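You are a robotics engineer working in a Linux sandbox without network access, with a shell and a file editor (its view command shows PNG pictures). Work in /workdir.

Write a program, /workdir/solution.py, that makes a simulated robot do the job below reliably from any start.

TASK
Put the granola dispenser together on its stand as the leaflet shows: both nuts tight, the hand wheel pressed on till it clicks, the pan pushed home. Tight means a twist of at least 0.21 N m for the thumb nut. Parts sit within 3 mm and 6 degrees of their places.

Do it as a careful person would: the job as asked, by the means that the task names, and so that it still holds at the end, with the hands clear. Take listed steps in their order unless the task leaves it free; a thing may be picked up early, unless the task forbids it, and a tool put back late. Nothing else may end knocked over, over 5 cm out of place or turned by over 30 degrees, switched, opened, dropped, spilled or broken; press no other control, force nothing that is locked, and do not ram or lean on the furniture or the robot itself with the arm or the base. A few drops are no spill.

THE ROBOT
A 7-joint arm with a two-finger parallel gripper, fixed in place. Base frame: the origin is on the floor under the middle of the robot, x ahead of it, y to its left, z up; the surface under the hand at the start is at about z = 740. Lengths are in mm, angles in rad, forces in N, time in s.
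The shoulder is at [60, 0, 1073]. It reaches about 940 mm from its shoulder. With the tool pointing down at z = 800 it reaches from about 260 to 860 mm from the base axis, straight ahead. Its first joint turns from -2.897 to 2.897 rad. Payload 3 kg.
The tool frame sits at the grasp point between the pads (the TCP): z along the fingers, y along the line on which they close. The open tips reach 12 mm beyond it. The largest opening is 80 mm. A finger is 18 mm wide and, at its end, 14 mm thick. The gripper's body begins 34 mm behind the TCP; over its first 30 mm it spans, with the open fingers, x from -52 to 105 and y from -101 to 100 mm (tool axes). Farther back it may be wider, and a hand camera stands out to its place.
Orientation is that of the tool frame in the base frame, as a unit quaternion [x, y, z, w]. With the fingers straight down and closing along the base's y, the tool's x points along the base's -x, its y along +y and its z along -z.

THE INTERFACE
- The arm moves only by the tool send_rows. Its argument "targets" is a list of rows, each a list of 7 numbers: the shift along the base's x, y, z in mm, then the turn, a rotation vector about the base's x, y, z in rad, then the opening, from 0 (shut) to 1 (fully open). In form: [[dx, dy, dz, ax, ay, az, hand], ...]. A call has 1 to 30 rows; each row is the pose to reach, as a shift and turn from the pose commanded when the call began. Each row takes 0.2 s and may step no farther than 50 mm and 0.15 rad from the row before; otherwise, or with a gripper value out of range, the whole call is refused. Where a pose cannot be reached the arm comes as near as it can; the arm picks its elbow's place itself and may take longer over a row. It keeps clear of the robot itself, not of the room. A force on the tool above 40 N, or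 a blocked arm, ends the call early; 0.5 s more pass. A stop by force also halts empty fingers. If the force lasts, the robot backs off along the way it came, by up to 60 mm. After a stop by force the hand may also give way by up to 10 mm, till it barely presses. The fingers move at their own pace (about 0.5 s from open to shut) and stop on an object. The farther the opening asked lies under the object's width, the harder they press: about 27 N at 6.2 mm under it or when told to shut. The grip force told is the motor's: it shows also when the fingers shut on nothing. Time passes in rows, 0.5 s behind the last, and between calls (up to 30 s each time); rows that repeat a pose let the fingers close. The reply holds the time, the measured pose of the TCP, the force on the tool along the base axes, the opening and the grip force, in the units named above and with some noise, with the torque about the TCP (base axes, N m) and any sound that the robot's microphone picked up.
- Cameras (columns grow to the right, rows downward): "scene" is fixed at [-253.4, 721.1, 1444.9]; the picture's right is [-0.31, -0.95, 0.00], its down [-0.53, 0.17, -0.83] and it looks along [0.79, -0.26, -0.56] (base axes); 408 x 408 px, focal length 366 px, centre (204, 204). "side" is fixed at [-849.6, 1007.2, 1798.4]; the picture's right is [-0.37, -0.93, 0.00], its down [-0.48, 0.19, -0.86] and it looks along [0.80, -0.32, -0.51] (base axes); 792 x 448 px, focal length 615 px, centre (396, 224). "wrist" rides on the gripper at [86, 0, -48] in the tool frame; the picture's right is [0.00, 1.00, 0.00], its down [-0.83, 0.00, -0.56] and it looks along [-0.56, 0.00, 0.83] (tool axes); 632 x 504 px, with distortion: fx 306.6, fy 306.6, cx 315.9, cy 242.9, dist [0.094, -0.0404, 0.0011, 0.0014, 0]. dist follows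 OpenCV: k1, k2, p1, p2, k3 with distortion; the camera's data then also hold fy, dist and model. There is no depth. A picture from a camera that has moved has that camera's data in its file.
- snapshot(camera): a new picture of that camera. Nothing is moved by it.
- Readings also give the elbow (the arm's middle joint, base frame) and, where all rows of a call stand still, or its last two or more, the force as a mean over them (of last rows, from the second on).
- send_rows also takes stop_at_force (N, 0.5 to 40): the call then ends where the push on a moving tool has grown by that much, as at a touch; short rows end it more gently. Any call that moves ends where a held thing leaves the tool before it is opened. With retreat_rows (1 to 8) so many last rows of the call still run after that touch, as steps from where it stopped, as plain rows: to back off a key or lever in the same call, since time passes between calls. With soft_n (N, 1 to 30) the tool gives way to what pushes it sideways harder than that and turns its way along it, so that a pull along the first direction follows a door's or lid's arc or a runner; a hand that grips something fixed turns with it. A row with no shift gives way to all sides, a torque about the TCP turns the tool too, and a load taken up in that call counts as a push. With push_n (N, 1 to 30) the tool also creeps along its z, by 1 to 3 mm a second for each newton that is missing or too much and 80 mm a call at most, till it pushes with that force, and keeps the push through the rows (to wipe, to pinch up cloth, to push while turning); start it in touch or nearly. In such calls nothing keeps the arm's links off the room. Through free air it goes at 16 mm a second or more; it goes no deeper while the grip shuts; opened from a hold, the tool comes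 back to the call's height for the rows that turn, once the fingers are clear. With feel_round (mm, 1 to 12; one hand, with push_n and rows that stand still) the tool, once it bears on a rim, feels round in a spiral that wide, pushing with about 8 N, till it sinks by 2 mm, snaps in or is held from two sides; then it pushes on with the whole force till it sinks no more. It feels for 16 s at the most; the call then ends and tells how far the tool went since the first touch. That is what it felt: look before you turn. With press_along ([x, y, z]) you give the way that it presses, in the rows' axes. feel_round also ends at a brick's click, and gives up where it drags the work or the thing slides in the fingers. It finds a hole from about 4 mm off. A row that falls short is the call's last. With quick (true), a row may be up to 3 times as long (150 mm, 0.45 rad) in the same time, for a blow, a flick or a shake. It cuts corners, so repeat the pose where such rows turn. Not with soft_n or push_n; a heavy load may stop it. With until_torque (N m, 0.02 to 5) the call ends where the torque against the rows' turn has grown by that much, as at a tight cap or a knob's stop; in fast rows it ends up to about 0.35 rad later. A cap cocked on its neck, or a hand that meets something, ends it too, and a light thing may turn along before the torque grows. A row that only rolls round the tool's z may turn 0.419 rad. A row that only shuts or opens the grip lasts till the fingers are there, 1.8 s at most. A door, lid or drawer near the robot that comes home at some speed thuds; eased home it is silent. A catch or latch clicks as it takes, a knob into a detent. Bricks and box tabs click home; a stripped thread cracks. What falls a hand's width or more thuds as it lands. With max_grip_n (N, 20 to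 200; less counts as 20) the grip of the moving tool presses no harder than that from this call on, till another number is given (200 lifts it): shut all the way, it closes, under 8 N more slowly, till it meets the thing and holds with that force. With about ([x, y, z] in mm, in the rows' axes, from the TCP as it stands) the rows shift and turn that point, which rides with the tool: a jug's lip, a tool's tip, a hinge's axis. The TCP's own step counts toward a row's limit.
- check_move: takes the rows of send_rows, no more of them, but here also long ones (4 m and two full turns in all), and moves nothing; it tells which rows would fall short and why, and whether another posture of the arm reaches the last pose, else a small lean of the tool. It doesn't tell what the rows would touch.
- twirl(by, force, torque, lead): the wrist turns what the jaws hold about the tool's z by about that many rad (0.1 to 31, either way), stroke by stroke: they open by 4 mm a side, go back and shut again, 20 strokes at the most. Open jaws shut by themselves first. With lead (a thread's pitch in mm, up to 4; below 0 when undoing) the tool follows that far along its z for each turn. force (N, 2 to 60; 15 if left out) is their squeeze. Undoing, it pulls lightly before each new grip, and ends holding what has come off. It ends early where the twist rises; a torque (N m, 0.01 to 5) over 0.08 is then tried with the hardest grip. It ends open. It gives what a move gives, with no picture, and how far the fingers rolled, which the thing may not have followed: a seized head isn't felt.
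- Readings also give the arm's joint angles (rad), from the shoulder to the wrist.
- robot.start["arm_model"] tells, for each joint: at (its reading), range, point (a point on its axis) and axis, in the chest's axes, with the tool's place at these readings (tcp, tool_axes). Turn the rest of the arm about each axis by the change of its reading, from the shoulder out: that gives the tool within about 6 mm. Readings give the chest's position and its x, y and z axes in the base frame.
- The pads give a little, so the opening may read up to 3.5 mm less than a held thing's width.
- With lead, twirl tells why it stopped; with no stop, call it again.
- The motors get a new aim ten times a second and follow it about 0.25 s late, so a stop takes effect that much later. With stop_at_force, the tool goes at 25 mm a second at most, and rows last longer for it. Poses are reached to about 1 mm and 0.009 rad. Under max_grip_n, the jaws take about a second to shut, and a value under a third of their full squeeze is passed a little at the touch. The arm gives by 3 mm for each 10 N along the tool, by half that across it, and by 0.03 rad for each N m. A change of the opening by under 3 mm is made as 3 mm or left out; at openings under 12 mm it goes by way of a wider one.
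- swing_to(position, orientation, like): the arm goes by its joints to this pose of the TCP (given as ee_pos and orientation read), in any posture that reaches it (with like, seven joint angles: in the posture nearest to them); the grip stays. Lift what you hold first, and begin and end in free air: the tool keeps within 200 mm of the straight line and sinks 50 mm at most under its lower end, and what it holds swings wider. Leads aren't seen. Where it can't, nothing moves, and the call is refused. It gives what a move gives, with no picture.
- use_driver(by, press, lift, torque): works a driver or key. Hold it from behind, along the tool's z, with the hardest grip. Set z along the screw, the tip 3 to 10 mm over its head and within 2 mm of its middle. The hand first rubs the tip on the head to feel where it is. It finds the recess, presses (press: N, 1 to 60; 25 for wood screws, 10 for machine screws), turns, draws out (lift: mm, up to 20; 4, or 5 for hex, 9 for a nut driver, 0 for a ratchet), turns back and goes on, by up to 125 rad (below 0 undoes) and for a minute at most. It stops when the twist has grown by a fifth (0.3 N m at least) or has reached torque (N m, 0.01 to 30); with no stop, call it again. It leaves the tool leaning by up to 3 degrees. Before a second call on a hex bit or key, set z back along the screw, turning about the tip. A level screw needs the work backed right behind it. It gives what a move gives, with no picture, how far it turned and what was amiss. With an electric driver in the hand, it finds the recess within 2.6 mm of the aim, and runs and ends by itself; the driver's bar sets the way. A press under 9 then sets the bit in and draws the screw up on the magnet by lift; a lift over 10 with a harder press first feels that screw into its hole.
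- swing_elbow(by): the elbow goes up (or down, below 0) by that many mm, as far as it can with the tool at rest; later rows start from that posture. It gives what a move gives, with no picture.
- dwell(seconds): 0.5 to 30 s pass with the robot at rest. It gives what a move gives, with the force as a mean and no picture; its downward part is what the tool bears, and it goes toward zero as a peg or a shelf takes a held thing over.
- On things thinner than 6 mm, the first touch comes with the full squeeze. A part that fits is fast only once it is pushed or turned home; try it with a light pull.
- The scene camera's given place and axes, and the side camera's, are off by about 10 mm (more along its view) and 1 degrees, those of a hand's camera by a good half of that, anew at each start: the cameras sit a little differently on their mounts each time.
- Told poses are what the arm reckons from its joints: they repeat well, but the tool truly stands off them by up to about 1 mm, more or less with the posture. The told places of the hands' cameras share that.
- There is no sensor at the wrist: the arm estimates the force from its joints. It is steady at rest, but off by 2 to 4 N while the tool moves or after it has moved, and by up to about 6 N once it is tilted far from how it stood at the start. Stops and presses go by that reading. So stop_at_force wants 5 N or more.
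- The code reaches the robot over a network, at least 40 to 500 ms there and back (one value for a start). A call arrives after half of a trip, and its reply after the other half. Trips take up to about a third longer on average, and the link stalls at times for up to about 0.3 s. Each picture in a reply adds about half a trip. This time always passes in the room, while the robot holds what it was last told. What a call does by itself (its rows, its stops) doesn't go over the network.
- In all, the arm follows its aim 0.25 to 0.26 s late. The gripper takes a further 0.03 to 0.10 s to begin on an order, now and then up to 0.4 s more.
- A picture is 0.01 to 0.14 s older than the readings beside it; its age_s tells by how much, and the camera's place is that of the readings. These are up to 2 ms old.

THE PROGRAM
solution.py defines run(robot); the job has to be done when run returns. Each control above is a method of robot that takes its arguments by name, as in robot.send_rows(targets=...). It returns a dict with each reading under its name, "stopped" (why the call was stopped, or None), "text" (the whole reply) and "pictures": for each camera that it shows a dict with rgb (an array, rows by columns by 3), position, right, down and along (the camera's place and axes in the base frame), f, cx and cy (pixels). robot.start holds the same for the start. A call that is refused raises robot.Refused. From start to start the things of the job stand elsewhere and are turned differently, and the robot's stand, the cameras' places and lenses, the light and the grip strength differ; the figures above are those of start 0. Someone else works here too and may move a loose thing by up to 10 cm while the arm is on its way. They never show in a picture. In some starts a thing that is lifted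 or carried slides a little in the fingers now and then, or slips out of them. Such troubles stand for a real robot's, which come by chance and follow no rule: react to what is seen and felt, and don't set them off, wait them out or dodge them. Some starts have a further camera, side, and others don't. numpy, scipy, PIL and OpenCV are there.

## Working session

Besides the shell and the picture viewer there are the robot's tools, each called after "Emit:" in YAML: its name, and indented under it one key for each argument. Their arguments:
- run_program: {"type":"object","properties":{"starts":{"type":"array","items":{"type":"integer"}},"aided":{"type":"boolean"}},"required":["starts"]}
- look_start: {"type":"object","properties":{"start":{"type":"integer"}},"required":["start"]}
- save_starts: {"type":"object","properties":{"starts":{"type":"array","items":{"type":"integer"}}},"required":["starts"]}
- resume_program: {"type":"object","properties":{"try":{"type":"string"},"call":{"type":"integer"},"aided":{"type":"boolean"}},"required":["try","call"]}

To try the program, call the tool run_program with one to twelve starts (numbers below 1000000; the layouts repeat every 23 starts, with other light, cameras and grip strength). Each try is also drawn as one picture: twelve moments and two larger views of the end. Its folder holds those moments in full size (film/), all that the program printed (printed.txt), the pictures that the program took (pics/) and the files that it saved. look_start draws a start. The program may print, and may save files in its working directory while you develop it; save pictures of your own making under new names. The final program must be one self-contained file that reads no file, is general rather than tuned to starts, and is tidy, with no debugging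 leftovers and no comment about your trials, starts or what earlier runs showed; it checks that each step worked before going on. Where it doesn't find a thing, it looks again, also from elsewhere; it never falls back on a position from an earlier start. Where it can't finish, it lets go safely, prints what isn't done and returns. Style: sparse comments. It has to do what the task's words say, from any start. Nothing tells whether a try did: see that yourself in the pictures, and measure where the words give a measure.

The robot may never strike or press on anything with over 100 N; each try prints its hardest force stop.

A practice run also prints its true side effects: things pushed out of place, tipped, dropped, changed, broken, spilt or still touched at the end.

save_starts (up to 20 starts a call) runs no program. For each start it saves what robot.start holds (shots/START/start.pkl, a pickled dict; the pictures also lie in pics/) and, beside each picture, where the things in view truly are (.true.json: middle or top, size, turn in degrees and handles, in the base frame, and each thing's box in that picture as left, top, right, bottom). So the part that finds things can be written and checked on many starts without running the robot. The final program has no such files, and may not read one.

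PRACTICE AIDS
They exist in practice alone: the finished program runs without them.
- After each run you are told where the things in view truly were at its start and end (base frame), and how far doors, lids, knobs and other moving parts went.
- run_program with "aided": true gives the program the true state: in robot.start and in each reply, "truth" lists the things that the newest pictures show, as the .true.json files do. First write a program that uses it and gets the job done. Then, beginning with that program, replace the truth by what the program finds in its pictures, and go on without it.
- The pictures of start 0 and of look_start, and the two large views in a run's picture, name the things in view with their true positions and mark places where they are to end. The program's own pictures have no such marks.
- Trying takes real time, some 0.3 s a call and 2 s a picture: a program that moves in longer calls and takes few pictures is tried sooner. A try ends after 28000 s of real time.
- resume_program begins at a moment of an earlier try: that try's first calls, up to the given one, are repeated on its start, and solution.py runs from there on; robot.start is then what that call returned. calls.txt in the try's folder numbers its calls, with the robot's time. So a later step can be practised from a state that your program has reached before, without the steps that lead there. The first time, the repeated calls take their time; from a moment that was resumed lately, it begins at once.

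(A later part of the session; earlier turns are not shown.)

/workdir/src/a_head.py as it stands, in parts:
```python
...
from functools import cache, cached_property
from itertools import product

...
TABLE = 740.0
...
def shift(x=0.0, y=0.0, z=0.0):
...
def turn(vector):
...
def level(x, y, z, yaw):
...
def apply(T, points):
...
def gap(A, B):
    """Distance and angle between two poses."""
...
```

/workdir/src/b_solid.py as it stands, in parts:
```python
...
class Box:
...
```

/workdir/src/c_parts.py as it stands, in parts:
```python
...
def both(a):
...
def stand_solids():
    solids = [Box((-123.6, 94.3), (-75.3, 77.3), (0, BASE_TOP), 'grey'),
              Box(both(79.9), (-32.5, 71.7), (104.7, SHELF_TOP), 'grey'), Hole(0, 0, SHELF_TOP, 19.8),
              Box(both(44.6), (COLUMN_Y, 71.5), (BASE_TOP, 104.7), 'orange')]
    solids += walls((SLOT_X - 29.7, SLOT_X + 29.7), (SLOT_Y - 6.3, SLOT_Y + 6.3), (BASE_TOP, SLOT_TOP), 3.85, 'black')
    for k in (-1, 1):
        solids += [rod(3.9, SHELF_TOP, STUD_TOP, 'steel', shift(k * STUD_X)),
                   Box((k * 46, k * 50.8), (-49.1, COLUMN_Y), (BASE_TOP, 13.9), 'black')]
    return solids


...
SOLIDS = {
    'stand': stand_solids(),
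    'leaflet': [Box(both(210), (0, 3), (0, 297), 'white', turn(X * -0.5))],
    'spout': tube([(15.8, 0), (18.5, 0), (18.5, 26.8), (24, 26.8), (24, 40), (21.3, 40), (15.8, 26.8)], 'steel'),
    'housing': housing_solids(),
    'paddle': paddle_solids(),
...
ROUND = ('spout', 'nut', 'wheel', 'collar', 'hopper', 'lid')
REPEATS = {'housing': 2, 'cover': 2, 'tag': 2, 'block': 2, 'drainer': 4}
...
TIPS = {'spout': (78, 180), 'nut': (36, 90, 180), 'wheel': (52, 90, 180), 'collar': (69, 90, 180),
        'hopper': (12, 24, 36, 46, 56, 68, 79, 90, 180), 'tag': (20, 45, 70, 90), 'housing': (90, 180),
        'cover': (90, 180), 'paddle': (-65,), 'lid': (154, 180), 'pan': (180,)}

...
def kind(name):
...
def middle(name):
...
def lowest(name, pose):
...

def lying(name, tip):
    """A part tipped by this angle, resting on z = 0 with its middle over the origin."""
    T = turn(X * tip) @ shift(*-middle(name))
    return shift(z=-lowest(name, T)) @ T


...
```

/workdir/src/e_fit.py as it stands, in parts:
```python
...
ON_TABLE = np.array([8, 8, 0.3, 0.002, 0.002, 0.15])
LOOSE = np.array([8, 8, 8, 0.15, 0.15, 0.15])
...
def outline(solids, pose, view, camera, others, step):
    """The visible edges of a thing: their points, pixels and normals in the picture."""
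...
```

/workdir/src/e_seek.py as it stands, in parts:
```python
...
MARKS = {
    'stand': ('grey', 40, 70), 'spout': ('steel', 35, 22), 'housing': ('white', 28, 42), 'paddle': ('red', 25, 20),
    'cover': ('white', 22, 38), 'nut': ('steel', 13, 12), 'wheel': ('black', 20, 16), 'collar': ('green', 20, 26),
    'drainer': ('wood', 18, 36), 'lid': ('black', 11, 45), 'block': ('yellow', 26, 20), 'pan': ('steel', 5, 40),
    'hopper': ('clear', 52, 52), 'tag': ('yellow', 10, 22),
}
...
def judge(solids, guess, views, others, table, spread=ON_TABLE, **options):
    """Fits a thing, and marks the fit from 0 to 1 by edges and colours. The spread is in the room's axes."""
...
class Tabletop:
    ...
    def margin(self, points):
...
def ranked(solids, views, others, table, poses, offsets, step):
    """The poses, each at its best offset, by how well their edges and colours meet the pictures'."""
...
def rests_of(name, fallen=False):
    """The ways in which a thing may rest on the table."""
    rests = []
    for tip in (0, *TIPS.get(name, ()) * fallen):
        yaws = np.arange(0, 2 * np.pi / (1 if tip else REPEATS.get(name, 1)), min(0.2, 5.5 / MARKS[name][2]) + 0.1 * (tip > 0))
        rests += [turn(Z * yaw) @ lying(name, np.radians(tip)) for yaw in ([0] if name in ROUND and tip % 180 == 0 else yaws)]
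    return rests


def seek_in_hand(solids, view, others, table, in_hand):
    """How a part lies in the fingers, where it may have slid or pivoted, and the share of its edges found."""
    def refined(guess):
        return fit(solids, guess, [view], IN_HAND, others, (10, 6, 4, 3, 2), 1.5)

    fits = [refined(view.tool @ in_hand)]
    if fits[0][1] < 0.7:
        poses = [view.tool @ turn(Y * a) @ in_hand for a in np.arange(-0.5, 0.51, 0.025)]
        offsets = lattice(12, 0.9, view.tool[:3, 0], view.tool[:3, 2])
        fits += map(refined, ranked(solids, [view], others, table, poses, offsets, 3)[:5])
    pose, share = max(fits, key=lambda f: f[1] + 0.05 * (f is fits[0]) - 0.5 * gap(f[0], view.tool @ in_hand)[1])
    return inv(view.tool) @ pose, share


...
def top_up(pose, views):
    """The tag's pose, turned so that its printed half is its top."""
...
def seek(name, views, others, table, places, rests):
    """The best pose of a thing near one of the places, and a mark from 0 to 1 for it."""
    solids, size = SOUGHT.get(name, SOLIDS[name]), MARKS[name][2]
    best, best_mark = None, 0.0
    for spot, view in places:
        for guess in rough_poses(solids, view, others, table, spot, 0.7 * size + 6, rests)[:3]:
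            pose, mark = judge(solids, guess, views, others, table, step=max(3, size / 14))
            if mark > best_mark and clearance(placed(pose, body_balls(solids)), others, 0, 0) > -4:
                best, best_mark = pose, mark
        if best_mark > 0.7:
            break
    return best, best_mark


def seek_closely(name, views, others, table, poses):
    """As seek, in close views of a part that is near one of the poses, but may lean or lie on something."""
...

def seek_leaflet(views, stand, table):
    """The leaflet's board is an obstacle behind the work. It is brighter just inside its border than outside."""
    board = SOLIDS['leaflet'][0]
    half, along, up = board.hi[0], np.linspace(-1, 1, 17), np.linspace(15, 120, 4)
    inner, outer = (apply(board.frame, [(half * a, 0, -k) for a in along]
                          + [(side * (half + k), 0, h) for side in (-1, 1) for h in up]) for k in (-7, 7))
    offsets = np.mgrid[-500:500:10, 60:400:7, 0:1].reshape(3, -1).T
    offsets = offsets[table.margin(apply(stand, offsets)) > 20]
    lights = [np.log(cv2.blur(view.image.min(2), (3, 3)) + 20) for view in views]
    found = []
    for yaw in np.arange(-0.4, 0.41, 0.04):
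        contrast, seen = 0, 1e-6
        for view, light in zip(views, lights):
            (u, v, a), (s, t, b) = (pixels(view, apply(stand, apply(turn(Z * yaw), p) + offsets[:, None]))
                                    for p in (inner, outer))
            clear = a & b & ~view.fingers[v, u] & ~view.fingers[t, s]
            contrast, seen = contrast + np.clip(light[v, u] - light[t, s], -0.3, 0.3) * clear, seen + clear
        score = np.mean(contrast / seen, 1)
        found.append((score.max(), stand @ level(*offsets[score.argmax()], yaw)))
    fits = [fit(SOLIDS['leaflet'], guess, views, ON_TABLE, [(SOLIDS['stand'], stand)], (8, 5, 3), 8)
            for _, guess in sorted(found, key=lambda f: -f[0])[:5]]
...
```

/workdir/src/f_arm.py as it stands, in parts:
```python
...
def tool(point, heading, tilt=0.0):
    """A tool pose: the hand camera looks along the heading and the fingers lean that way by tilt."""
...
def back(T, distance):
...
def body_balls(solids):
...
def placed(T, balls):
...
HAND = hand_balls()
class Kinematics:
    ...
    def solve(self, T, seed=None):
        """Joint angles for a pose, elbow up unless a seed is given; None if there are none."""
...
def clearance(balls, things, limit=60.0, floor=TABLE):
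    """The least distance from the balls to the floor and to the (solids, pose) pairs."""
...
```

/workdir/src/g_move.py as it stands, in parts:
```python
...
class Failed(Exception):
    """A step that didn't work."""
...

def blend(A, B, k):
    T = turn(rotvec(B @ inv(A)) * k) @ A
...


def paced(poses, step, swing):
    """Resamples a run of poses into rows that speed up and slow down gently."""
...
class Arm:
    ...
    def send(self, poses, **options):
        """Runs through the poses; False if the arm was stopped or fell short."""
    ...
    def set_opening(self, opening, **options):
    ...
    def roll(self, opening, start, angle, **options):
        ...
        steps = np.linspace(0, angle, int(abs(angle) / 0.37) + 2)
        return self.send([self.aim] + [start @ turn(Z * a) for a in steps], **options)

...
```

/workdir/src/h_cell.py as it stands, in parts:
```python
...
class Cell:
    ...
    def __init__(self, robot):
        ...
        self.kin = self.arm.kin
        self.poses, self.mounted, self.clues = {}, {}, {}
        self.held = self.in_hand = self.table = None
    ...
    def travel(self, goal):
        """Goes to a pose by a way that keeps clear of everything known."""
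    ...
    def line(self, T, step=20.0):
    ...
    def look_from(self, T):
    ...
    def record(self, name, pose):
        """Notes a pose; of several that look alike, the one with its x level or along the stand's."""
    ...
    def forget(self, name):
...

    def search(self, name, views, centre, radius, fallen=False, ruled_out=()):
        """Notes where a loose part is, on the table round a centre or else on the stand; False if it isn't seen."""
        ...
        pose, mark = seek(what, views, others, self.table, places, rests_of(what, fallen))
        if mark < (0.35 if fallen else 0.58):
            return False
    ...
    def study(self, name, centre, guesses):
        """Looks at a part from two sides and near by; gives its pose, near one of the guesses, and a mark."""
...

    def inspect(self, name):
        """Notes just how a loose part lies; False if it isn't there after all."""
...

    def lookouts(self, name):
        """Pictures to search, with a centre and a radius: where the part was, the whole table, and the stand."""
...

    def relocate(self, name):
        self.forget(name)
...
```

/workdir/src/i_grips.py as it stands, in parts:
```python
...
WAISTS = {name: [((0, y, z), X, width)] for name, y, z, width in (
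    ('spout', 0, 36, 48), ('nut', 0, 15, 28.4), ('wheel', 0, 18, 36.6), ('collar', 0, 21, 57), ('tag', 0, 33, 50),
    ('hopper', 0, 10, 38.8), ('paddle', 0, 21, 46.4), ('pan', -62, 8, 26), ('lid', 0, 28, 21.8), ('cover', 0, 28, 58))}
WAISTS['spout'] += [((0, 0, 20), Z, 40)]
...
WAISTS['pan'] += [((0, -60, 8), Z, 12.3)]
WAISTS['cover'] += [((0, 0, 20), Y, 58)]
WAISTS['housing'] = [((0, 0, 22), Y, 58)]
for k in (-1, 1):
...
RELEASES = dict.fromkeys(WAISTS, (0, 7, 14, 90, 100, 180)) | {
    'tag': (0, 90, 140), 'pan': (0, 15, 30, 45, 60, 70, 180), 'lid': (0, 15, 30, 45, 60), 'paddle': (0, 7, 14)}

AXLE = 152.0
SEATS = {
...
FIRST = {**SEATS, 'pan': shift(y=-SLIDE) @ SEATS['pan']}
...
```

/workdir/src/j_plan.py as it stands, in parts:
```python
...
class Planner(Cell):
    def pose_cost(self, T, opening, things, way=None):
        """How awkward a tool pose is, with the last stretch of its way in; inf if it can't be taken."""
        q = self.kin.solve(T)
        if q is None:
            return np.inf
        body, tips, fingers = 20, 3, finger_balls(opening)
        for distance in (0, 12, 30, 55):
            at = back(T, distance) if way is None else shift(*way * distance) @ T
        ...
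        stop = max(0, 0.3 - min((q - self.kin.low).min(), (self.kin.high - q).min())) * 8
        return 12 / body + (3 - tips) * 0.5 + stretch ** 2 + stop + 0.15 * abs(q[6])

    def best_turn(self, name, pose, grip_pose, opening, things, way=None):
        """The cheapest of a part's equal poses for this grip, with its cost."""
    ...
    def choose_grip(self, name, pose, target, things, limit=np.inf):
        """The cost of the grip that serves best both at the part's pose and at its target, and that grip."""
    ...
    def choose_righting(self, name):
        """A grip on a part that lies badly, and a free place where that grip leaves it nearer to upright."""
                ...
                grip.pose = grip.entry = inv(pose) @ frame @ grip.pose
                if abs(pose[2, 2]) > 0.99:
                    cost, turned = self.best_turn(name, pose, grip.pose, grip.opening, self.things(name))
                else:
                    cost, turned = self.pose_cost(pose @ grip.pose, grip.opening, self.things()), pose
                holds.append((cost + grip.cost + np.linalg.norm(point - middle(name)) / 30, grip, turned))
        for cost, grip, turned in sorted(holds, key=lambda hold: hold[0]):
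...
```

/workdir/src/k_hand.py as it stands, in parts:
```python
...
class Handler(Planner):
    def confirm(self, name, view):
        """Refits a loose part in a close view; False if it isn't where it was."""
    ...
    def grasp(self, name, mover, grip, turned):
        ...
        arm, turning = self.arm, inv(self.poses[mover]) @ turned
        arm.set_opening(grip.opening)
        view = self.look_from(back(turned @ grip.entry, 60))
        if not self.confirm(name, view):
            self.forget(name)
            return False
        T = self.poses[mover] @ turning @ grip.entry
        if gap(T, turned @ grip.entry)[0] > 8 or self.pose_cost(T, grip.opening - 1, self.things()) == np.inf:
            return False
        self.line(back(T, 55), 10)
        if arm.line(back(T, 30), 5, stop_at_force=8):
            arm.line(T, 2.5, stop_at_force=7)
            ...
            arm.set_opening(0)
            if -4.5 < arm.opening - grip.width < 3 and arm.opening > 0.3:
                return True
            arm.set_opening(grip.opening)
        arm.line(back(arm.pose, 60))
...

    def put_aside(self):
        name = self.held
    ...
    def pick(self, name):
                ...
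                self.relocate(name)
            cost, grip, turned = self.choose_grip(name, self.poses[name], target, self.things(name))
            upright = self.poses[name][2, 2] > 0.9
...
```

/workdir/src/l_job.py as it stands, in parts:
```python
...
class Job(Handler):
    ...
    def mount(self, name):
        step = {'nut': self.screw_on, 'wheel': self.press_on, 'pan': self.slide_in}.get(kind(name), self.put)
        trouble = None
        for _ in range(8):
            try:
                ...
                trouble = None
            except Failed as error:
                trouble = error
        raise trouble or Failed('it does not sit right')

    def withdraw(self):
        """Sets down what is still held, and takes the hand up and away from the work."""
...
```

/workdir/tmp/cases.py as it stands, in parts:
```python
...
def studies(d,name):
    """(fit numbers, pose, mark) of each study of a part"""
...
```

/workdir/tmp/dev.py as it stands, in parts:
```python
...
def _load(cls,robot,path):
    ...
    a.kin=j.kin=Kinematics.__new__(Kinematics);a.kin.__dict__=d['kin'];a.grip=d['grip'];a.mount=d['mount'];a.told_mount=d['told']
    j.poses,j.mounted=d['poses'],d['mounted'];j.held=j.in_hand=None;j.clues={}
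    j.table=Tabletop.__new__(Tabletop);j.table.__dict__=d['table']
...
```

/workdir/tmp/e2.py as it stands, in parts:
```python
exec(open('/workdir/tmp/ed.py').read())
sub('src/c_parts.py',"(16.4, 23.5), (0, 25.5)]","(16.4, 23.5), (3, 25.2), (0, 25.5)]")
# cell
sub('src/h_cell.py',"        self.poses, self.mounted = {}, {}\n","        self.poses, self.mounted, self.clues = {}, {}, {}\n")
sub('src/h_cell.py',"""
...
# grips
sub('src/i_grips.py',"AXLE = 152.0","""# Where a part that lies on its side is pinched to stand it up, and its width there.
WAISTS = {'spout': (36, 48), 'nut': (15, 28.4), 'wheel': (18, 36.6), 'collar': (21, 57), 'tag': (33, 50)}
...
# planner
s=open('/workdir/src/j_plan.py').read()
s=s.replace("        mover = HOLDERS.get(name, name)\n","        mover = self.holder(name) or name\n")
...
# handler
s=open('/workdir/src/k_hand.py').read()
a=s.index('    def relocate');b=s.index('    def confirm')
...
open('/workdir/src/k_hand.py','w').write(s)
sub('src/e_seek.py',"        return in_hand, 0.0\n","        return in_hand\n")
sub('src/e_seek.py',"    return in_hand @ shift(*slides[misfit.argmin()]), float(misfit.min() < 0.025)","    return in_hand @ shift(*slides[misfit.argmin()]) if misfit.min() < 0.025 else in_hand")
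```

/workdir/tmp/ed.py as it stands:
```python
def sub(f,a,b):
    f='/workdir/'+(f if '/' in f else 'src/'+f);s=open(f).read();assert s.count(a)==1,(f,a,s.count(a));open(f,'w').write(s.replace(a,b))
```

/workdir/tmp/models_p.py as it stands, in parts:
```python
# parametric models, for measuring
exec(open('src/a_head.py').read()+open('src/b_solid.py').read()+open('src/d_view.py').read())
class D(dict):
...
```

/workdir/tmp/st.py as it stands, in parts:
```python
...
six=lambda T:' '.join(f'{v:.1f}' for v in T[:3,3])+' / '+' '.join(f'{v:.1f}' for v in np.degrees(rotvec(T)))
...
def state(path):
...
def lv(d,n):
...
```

View /workdir/tmp/a.png

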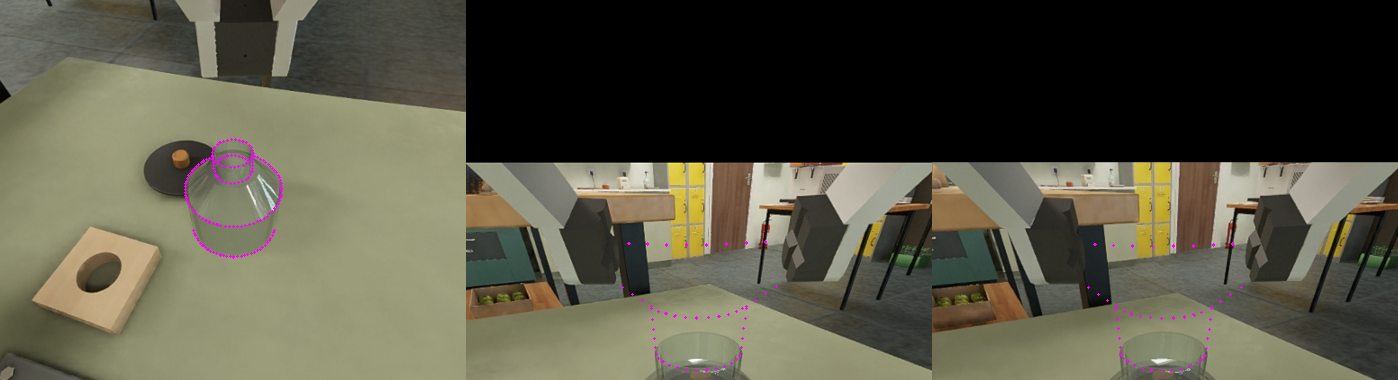

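```bash
cd /workdir; python3 - <<'E'
exec(open('/workdir/tmp/ed.py').read())
sub('i_grips.py',"('hopper', 0, 10, 38.8)","('hopper', 0, 2, 38.8)")
sub('i_grips.py',"""WAISTS['cover'] += [((0, 0, 20), Y, 58)]
""","""WAISTS['tag'] += [((0, 0, 7), X, 50), ((0, 0, 20), X, 50)]
WAISTS['cover'] += [((0, 0, 20), Y, 58)]
""")
sub('i_grips.py',"""for k in (-1, 1):
    WAISTS['cover']""","""for k in (-1, 1):
    WAISTS['tag'] += [((k * 16, 0, 20), Z, 40), ((k * 18, 0, 32), Y, 4), ((k * 18, 0, 8), Y, 4)]
    WAISTS['cover']""")
sub('i_grips.py',"'lid': (0, 15, 30, 45, 60), 'paddle'","'lid': (0, 15, 30), 'paddle'")
sub('i_grips.py',"AXLE = 152.0","""# The way of the fingertips that lift the upturned lid by its rim and tip it over: ahead of its middle, and up.
FLIP = [(-64.3, 16.5)] + [(44 - 98 * np.cos(a), 2 + 98 * np.sin(a)) for a in np.radians(range(26, 117, 10))]

AXLE = 152.0""")
# rests
sub('c_parts.py','''def lying(name, tip):
    """A part tipped by this angle, resting on z = 0 with its middle over the origin."""
    T = turn(X * tip)''','''def lying(name, tip, axis=X):
    """A part tipped by this angle, resting on z = 0 with its middle over the origin."""
    T = turn(axis * tip)''')
sub('c_parts.py',"'pan': (180,)}","'pan': (90, 180)}")
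s=open('src/e_seek.py').read()
a=s.index("    rests = []\n    for tip in (0,");b=s.index("def seek_in_hand")
s=s[:a]+'''    ways = [(0, X)] + [(tip, X) for tip in TIPS.get(name, ()) * fallen] + [(90, Y)] * (fallen and name in ('tag', 'pan'))
    rests = []
    for tip, axis in ways:
        step = min(0.2, 5.5 / MARKS[name][2]) + 0.1 * (tip != 0)
        yaws = [0] if name in ROUND else np.arange(0, 2 * np.pi / REPEATS.get(name, 1), step)
        yaws = np.arange(0, 2 * np.pi, step) if tip % 180 else yaws
        rests += [turn(Z * yaw) @ lying(name, np.radians(tip), axis) for yaw in yaws]
    return rests


'''+s[b:]
a=s.index("    best, best_mark = None, 0.0\n    for guess in ranked(solids, views");b=s.index("def seek_leaflet")
s=s[:a]+'''    best = 0, None, 0.0
    for guess in ranked(solids, views, others, table, poses, offsets, max(3, size / 6))[:8]:
        for spread, lift, bonus in ((LOOSE, 0, 0), (ON_TABLE, TABLE - lowest(name, guess), 0.04)):
            if lift > -5:
                pose, mark = judge(solids, shift(z=lift) @ guess, views, others, table, spread,
                                   reaches=(12, 8, 5, 3, 2, 2), step=max(1.5, size / 16))
                # Of two poses that fit alike, the one that accounts for more edges is the true one.
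                edges = sum(len(outline(solids, pose, view, view.camera, others, 3)[0]) for view in views)
                best = max(best, ((mark + bonus) * edges ** 0.25, pose, mark + bonus), key=lambda f: f[0])
    return best[1:]


'''+s[b:]
open('src/e_seek.py','w').write(s)
# relocate
s=open('src/h_cell.py').read()
a=s.index("    def inspect(self");b=s.index("    def lookouts(self")
s=s[:a]+'''    def inspect(self, name, rough):
        """Looks closely at where a loose part seems to lie; gives its pose and a mark."""
        centre = apply(rough, middle(name))
        foot = shift(*centre[:2], max(TABLE, lowest(name, rough) - 8))
        return self.study(name, centre, [foot @ T for T in rests_of(kind(name), True)])

'''+s[b:]
a=s.index("    def relocate(self")
s=s[:a]+'''    def sightings(self, name):
        """Rough poses at which a part may be: its last one, then plain finds, then faint ones."""
        if len(self.clues.get(name, [])) == 1:
            yield self.clues[name][0]
        pictures, ruled_out = tee(self.lookouts(name)), []
        for least, lookouts in zip((0.6, 0.38), pictures):
            for views, centre, radius in lookouts:
                for fallen in (False, True, True)[:3 if views else 0]:
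                    if self.search(name, views, centre, radius, fallen, ruled_out, least):
                        pose = self.poses.pop(name)
                        yield pose
                        box = Box(*[both(0.8 * MARKS[kind(name)][2] + 5)] * 3, 'table')
                        ruled_out.append(([box], shift(*apply(pose, middle(name)))))
                    elif fallen:
                        break

    def relocate(self, name):
        """Looks for a part till it is seen beyond doubt, or else takes the best of the doubtful finds."""
        self.forget(name)
        best, best_mark = None, 0.62
        for rough in self.sightings(name):
            pose, mark = self.inspect(name, rough)
            if mark > best_mark:
                best, best_mark = pose, mark
            if mark > 0.705:
                break
        if best is None:
            raise Lost('it was not found')
        self.record(name, best)
'''
open('src/h_cell.py','w').write(s)
sub('h_cell.py',"fallen=False, ruled_out=()):","fallen=False, ruled_out=(), least=0.58):")
sub('h_cell.py',"if mark < (0.35 if fallen else 0.58):","if mark < least:")
sub('h_cell.py',"self.poses, self.mounted, self.clues = {}, {}, {}","self.poses, self.mounted, self.clues, self.balked = {}, {}, {}, []")
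sub('a_head.py',"from itertools import product","from itertools import product, tee")
sub('g_move.py','''def blend(''','''class Lost(Failed):
    """A part is nowhere to be seen."""


def blend(''')
sub('g_move.py',"return self.send([self.aim] + [start @ turn(Z * a) for a in steps], **options)","lead = [self.aim] + paced([self.aim, start], 8, 0.1)\n        return self.send(lead + [start @ turn(Z * a) for a in steps[1:]], **options)")
# planner
sub('j_plan.py',"for distance in (0, 12, 30, 55):","for distance in (0, 12, 30, 64):")
sub('j_plan.py',"""        return 12 / body + (3 - tips) * 0.5 + stretch ** 2 + stop + 0.15 * abs(q[6])""","""        balked = sum(d < 12 and a < 0.15 for d, a in (gap(T, other) for other in self.balked))
        return 12 / body + (3 - tips) * 0.5 + stretch ** 2 + stop + 0.15 * abs(q[6]) + 4 * balked""")
s=open('src/j_plan.py').read()
s+='''
    def choose_flip(self, name):
        """The tool poses that tip the upturned lid over to where there is room for it."""
        things, body, best = self.things(name), body_balls(SOLIDS[name]), (np.inf, None)
        for heading in np.arange(24) * np.pi / 12:
            frame = level(*apply(self.poses[name], middle(name))[:2], TABLE, heading)
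            poses, landing = [frame @ tool((s, 0, z), np.pi, -np.pi / 4) for s, z in FLIP], apply(frame, 130 * X)
            room = min(clearance(placed(frame @ shift(x=s), body), things, 30, 0) for s in (65, 130))
            if room > 2 and self.table.margin(landing) > 80:
                cost = max(self.pose_cost(T, 16, things) for T in poses[::3]) + 20 / room
                cost += np.linalg.norm(landing - self.kin.shoulder) / 100
                best = min(best, (cost, poses), key=lambda option: option[0])
        return best[1]
'''
open('src/j_plan.py','w').write(s)
sub('k_hand.py','''        arm.set_opening(grip.opening)
        view = self.look_from(back(turned @ grip.entry, 60))
        if not self.confirm(name, view):
            self.forget(name)
            return False
        T = self.poses[mover] @ turning @ grip.entry
        if gap(T, turned @ grip.entry)[0] > 8 or self.pose_cost(T, grip.opening - 1, self.things()) == np.inf:
            return False
''','''        arm.set_opening(grip.opening)
        self.balked.append(turned @ grip.entry)
        view = self.look_from(back(turned @ grip.entry, 60))
        if not self.confirm(name, view):
            self.forget(name)
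            return False
        T = self.poses[mover] @ turning @ grip.entry
        if gap(T, turned @ grip.entry)[0] > 8 or self.pose_cost(T, grip.opening - 1, self.things()) == np.inf:
            return False
''')
sub('k_hand.py','''and arm.opening > 0.3:
                return True''','''and arm.opening > 0.3:
                self.balked.pop()
                return True''')
sub('k_hand.py','''    def put_aside(self):''','''    def flip(self, name):
        poses = self.choose_flip(name)
        if not poses:
            self.forget(name)
            raise Failed('there is no room to turn it over')
        self.arm.set_opening(16)
        self.travel(back(poses[0], 60))
        self.line(back(poses[0], 20), 8)
        self.arm.line(poses[0], 2.5, stop_at_force=7)
        self.arm.send(paced([self.arm.aim] + poses[1:], 4, 0.1), stop_at_force=10)
        del self.poses[name]
        self.line(back(self.arm.aim, 40))
        self.poses[name] = shift(*poses[-1][:2, 3], TABLE)
        self.relocate(name)

    def put_aside(self):''')
sub('k_hand.py','''            cost, grip, turned = self.choose_grip(name''','''            if name == 'lid' and self.poses[name][2, 2] < -0.8:
                self.flip(name)
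                continue
            cost, grip, turned = self.choose_grip(name''')
sub('l_job.py','''        trouble = None
        for _ in range(8):''','''        trouble, self.balked = None, []
        for _ in range(12):''')
sub('l_job.py','''            except Failed as error:
                trouble = error
''','''            except Failed as error:
                if isinstance(error, Lost) and isinstance(trouble, Lost):
                    break
                trouble = error
''')
E
sed -i 's/j.clues={}/j.clues={};j.balked=[]/' tmp/dev.py tmp/st.py
cat > tmp/p20.py <<'E'
exec(open('/workdir/tmp/cases.py').read())
for s,n,st in ((64,'pan','lid'),(67,'pan','collar'),(67,'tag','pan'),(68,'lid','hopper'),(66,'hopper','collar'),(66,'tag','pan')):
    d=f'runs/027_start{s}';j=state(d+f'/state_{st}.pkl');S=[c for c in studies(d,n) if c[0][4]>.72]
    for c in (S[:3] if n=='pan' else S[1:2] if (s,n)==(66,'tag') else S[:1]):
        vs=[lv(d,f[1]) for f in c];ce=apply(c[0][3],middle(n));t=time.time()
        P,m=seek_closely(n,vs,j.things(n),j.table,[shift(*ce[:2],TABLE)@T for T in rests_of(n,True)])
        if n=='tag': P=top_up(P,vs)
        print(s,n,round(m,2),'tip',round(np.degrees(np.arccos(P[2,2]))),six(P),round(time.time()-t))
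    j.record(n,P);t=time.time()
    if n=='lid': p=j.choose_flip(n);print('   flip',p and six(p[0]),p and six(p[-1]))
    elif n!='pan':
        c,g,tu,rest=j.choose_righting(n);print('   direct',j.choose_grip(n,j.poses[n],j.poses['stand']@FIRST[n],j.things(n))[0],'R',round(c,1),rest is not None and (six(g.pose),round(np.degrees(np.arccos(rest[2,2])))),round(time.time()-t))
        if n=='hopper': print({k:v[:2,3].round().tolist() for k,v in j.poses.items()},j.poses[n][:3,2].round(2))
E
python3 tmp/p20.py
```

```text
64 pan 0.76 tip 178 339.9 550.8 750.7 / 67.6 -165.2 1.3 10
64 pan 0.85 tip 179 641.3 -0.8 753.6 / 27.7 -177.8 2.3 11
64 pan 0.81 tip 90 734.3 617.0 785.0 / -33.2 85.5 33.2 2
67 pan 0.85 tip 10 622.4 763.6 733.9 / -12.0 -4.9 -134.6 5
67 pan 0.89 tip 180 506.3 333.4 753.7 / 173.8 -46.6 0.1 10
67 pan 0.91 tip 180 506.3 333.4 754.0 / 173.8 -46.6 0.0 11
67 tag 0.97 tip 90 598.7 545.0 764.6 / -120.0 14.4 120.0 9
   direct inf R 4.6 ('18.0 0.0 32.0 / 0.0 -120.0 -0.0', 0) 3
68 lid 0.86 tip 180 815.9 419.5 771.6 / 179.9 -0.0 -0.0 3
   flip None None
66 hopper 0.8 tip 90 869.6 332.0 792.1 / 46.8 96.1 96.3 14
   direct inf R inf False 0
{'stand': [640.0, 400.0], 'leaflet': [557.0, 757.0], 'block': [586.0, 601.0], 'tag': [586.0, 601.0], 'drainer': [816.0, 305.0], 'hopper': [870.0, 332.0], 'lid': [899.0, 179.0], 'pan': [489.0, 713.0]} [0.79 0.62 0.  ]
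66 tag 0.85 tip 91 480.6 387.1 741.6 / 69.7 69.7 68.1 9
   direct inf R 26.5 ('-0.0 -12.6 6.8 / -53.7 -53.7 -77.9', 90) 4
```

```bash
cd /workdir; python3 - <<'E'
exec(open('/workdir/tmp/ed.py').read())
sub('e_seek.py','''    for guess in ranked(solids, views, others, table, poses, offsets, max(3, size / 6))[:8]:
''','''    guesses = ranked(solids, views, others, table, poses, offsets, max(3, size / 6))
    upright = [guess for guess in guesses[6:] if guess[2, 2] > 0.999]
    for guess in guesses[:6] + upright[:2]:
''')
sub('j_plan.py','''                if abs(pose[2, 2]) > 0.99:
                    cost, turned = self.best_turn(name, pose, grip.pose, grip.opening, self.things(name))
                else:
                    cost, turned = self.pose_cost(pose @ grip.pose, grip.opening, self.things()), pose
''','''                cost, turned = self.best_turn(name, pose, grip.pose, grip.opening, self.things(name))
''')
sub('j_plan.py','''        q = self.kin.solve(T)
        if q is None:
            return np.inf
''','''        q = self.kin.solve(T) if clearance(placed(T, HAND), []) > 2.5 else None
        if q is None:
            return np.inf
''')
sub('j_plan.py','''            if room > 2 and self.table.margin(landing) > 80:
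                cost = max(self.pose_cost(T, 16, things) for T in poses[::3]) + 20 / room
''','''            if self.table.margin(landing) > 80:
                cost = max(self.pose_cost(T, 16, things) for T in poses[::3]) - room / 3
''')
E
cat > tmp/p21.py <<'E'
exec(open('/workdir/tmp/cases.py').read())
for s,n,st in ((64,'pan','lid'),(67,'pan','collar')):
    d=f'runs/027_start{s}';j=state(d+f'/state_{st}.pkl');S=[c for c in studies(d,n) if c[0][4]>.72]
    for c in S[:2]:
        vs=[lv(d,f[1]) for f in c];ce=apply(c[0][3],middle(n));oth=j.things(n)
        for f in (lambda T:T[2,2]>.99,lambda T:T[2,2]<-.99,lambda T:True):
            P,m=seek_closely(n,vs,oth,j.table,[shift(*ce[:2],TABLE)@T for T in rests_of(n,True) if f(T)])
            print(s,round(m,2),'tip',round(np.degrees(np.arccos(P[2,2]))),sum(len(outline(SOLIDS[n],P,v,v.camera,oth,3)[0]) for v in vs),end=' | ')
        print()
E
python3 tmp/p21.py; python3 tmp/p20.py | tail -9
```

```text
64 0.68 tip 0 950 | 64 0.76 tip 178 847 | 64 0.76 tip 178 847 | 
64 0.59 tip 0 950 | 64 0.85 tip 179 796 | 64 0.85 tip 179 796 | 
67 0.85 tip 10 344 | 67 0.84 tip 175 279 | 67 0.85 tip 10 344 | 
67 0.88 tip 0 803 | 67 0.89 tip 180 795 | 67 0.89 tip 180 795 | 
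67 tag 0.97 tip 90 598.7 545.0 764.6 / -120.0 14.4 120.0 9
   direct inf R 4.6 ('18.0 0.0 32.0 / 0.0 -120.0 -0.0', 0) 2
68 lid 0.86 tip 180 815.9 419.5 771.6 / 179.9 -0.0 -0.0 3
   flip None None
66 hopper 0.8 tip 90 869.6 332.0 792.1 / 46.8 96.1 96.3 14
   direct inf R 31.2 ('0.0 -0.0 2.0 / 43.0 43.0 -82.4', 90) 1
{'stand': [640.0, 400.0], 'leaflet': [557.0, 757.0], 'block': [586.0, 601.0], 'tag': [586.0, 601.0], 'drainer': [816.0, 305.0], 'hopper': [870.0, 332.0], 'lid': [899.0, 179.0], 'pan': [489.0, 713.0]} [0.79 0.62 0.  ]
66 tag 0.85 tip 91 480.6 387.1 741.6 / 69.7 69.7 68.1 10
   direct inf R 26.5 ('-0.0 -12.6 6.8 / -53.7 -53.7 -77.9', 90) 3
```

```bash
cd /workdir && ls -la . src tmp | head -150 && wc -l src/*.py
```

```text
.:
total 132
drwxr-xr-x  9 agent agent  4096 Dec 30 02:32 .
drwxr-xr-x 22 root  root   4096 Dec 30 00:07 ..
drwxr-xr-x  2 agent agent  4096 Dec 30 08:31 __pycache__
drwxr-xr-x  2 agent agent  4096 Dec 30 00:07 pics
drwxr-xr-x 60 agent agent  4096 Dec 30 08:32 runs
drwxr-xr-x 28 agent agent  4096 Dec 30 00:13 shots
-rw-r--r--  1 agent agent 97807 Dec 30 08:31 solution.py
drwxr-xr-x  2 agent agent  4096 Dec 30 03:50 src
drwxr-xr-x  3 agent agent  4096 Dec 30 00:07 start0
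drwxr-xr-x  4 agent agent  4096 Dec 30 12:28 tmp

src:
total 128
drwxr-xr-x 2 agent agent  4096 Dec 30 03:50 .
drwxr-xr-x 9 agent agent  4096 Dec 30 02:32 ..
-rw-r--r-- 1 agent agent  1462 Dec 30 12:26 a_head.py
-rw-r--r-- 1 agent agent  7843 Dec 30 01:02 b_solid.py
-rw-r--r-- 1 agent agent  5283 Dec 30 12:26 c_parts.py
-rw-r--r-- 1 agent agent  4223 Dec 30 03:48 d_view.py
-rw-r--r-- 1 agent agent  2985 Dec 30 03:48 e_fit.py
-rw-r--r-- 1 agent agent 14344 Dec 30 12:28 e_seek.py
-rw-r--r-- 1 agent agent  6095 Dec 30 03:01 f_arm.py
-rw-r--r-- 1 agent agent  4405 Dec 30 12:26 g_move.py
-rw-r--r-- 1 agent agent 15622 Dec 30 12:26 h_cell.py
-rw-r--r-- 1 agent agent  5801 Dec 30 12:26 i_grips.py
-rw-r--r-- 1 agent agent  8341 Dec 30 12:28 j_plan.py
-rw-r--r-- 1 agent agent 10221 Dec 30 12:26 k_hand.py
-rw-r--r-- 1 agent agent  7673 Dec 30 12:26 l_job.py

tmp:
total 33296
drwxr-xr-x 4 agent agent     4096 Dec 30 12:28 .
drwxr-xr-x 9 agent agent     4096 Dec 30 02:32 ..
-rw-r--r-- 1 agent agent      817 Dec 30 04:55 _r.py
-rw-r--r-- 1 agent agent      767 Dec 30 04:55 _x.py
-rw-r--r-- 1 agent agent   476013 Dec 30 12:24 a.png
-rw-r--r-- 1 agent agent   788025 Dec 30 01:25 b.png
-rwxr-xr-x 1 agent agent      507 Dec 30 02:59 brief.sh
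-rw-r--r-- 1 agent agent      438 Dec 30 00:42 c1.py
-rw-r--r-- 1 agent agent     1274 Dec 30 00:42 c2.py
-rw-r--r-- 1 agent agent     1538 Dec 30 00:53 c3.py
-rw-r--r-- 1 agent agent      843 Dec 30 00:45 c4.py
-rw-r--r-- 1 agent agent      551 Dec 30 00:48 c5.py
-rw-r--r-- 1 agent agent      729 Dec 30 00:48 c6.py
-rw-r--r-- 1 agent agent     1226 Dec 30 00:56 c7.py
-rw-r--r-- 1 agent agent      440 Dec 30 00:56 c8.py
-rw-r--r-- 1 agent agent     5954 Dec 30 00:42 cal.pkl
-rw-r--r-- 1 agent agent     1426 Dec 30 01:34 cal2.py
-rw-r--r-- 1 agent agent      699 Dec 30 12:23 cases.py
-rw-r--r-- 1 agent agent 23134009 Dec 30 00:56 col.pkl
-rw-r--r-- 1 agent agent     5245 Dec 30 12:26 dev.py
-rw-r--r-- 1 agent agent      983 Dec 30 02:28 dim.py
-rw-r--r-- 1 agent agent     1063 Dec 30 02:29 dim2.py
-rw-r--r-- 1 agent agent     1539 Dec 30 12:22 drops.py
-rw-r--r-- 1 agent agent     9303 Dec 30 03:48 e1.py
-rw-r--r-- 1 agent agent    11364 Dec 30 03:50 e2.py
-rw-r--r-- 1 agent agent      153 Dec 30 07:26 ed.py
-rw-r--r-- 1 agent agent     1148 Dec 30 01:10 g1.py
-rw-r--r-- 1 agent agent     1176 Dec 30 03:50 g2.py
-rw-r--r-- 1 agent agent     1158 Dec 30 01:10 g3.py
-rw-r--r-- 1 agent agent     3789 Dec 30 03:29 i_grips_face.py
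-rw-r--r-- 1 agent agent      942 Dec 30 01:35 ih.py
-rw-r--r-- 1 agent agent     2556 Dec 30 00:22 lib0.py
-rw-r--r-- 1 agent agent      663 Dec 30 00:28 m1.py
-rw-r--r-- 1 agent agent     1722 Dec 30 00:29 m2.py
-rw-r--r-- 1 agent agent  3319019 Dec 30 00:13 m_scene.png
-rw-r--r-- 1 agent agent  3100773 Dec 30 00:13 m_side.png
-rw-r--r-- 1 agent agent  2873454 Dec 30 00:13 m_wrist.png
-rw-r--r-- 1 agent agent     5258 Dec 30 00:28 measure.py
-rw-r--r-- 1 agent agent      282 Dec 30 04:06 mid.sh
-rw-r--r-- 1 agent agent      124 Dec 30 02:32 mk.sh
-rw-r--r-- 1 agent agent     3475 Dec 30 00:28 models_p.py
-rw-r--r-- 1 agent agent      543 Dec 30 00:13 mont.py
-rw-r--r-- 1 agent agent      861 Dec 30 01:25 n1.py
-rw-r--r-- 1 agent agent      585 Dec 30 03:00 nut.py
-rw-r--r-- 1 agent agent     1862 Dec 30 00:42 off.py
-rw-r--r-- 1 agent agent      761 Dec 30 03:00 p1.py
-rw-r--r-- 1 agent agent      350 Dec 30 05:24 p10.py
-rw-r--r-- 1 agent agent     1068 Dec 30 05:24 p11.py
-rw-r--r-- 1 agent agent      752 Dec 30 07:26 p12.py
-rw-r--r-- 1 agent agent      623 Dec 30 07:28 p13.py
-rw-r--r-- 1 agent agent      430 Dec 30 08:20 p14.py
-rw-r--r-- 1 agent agent     1088 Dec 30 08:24 p15.py
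-rw-r--r-- 1 agent agent     1881 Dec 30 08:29 p16.py
-rw-r--r-- 1 agent agent      432 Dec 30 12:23 p17.py
-rw-r--r-- 1 agent agent      435 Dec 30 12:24 p18.py
-rw-r--r-- 1 agent agent      247 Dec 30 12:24 p19.py
-rw-r--r-- 1 agent agent      809 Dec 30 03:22 p2.py
-rw-r--r-- 1 agent agent     1158 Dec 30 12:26 p20.py
-rw-r--r-- 1 agent agent      641 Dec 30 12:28 p21.py
-rw-r--r-- 1 agent agent     1272 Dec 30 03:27 p3.py
-rw-r--r-- 1 agent agent      398 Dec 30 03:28 p4.py
-rw-r--r-- 1 agent agent      712 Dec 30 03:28 p5.py
-rw-r--r-- 1 agent agent      481 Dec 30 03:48 p6.py
-rw-r--r-- 1 agent agent      485 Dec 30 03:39 p7.py
-rw-r--r-- 1 agent agent      409 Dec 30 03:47 p8.py
-rw-r--r-- 1 agent agent      308 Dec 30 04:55 p9.py
-rw-r--r-- 1 agent agent      184 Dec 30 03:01 rs.sh
-rw-r--r-- 1 agent agent      285 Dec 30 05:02 run1.py
-rw-r--r-- 1 agent agent      289 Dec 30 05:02 run2.py
-rw-r--r-- 1 agent agent     1715 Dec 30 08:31 run3.py
-rw-r--r-- 1 agent agent     1373 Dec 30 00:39 run_fine.py
-rw-r--r-- 1 agent agent      768 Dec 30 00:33 run_survey.py
-rw-r--r-- 1 agent agent     1037 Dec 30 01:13 sheet.py
-rw-r--r-- 1 agent agent      633 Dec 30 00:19 show.py
drwxr-xr-x 2 agent agent     4096 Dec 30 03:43 src_bak1
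drwxr-xr-x 2 agent agent     4096 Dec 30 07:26 src_bak2
-rw-r--r-- 1 agent agent     1803 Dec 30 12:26 st.py
-rw-r--r-- 1 agent agent     5388 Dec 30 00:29 state.json
-rw-r--r-- 1 agent agent      986 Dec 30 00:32 t1.py
-rw-r--r-- 1 agent agent      563 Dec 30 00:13 tab.py
-rw-r--r-- 1 agent agent      762 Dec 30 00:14 tri.py
-rw-r--r-- 1 agent agent      238 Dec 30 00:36 v1.py
-rw-r--r-- 1 agent agent    38019 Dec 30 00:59 worlds.pkl
-rw-r--r-- 1 agent agent      901 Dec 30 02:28 zoom.py
   69 src/a_head.py
  182 src/b_solid.py
  121 src/c_parts.py
   84 src/d_view.py
   57 src/e_fit.py
  275 src/e_seek.py
  138 src/f_arm.py
  106 src/g_move.py
  311 src/h_cell.py
  103 src/i_grips.py
  133 src/j_plan.py
  223 src/k_hand.py
  182 src/l_job.py
 1984 total
```

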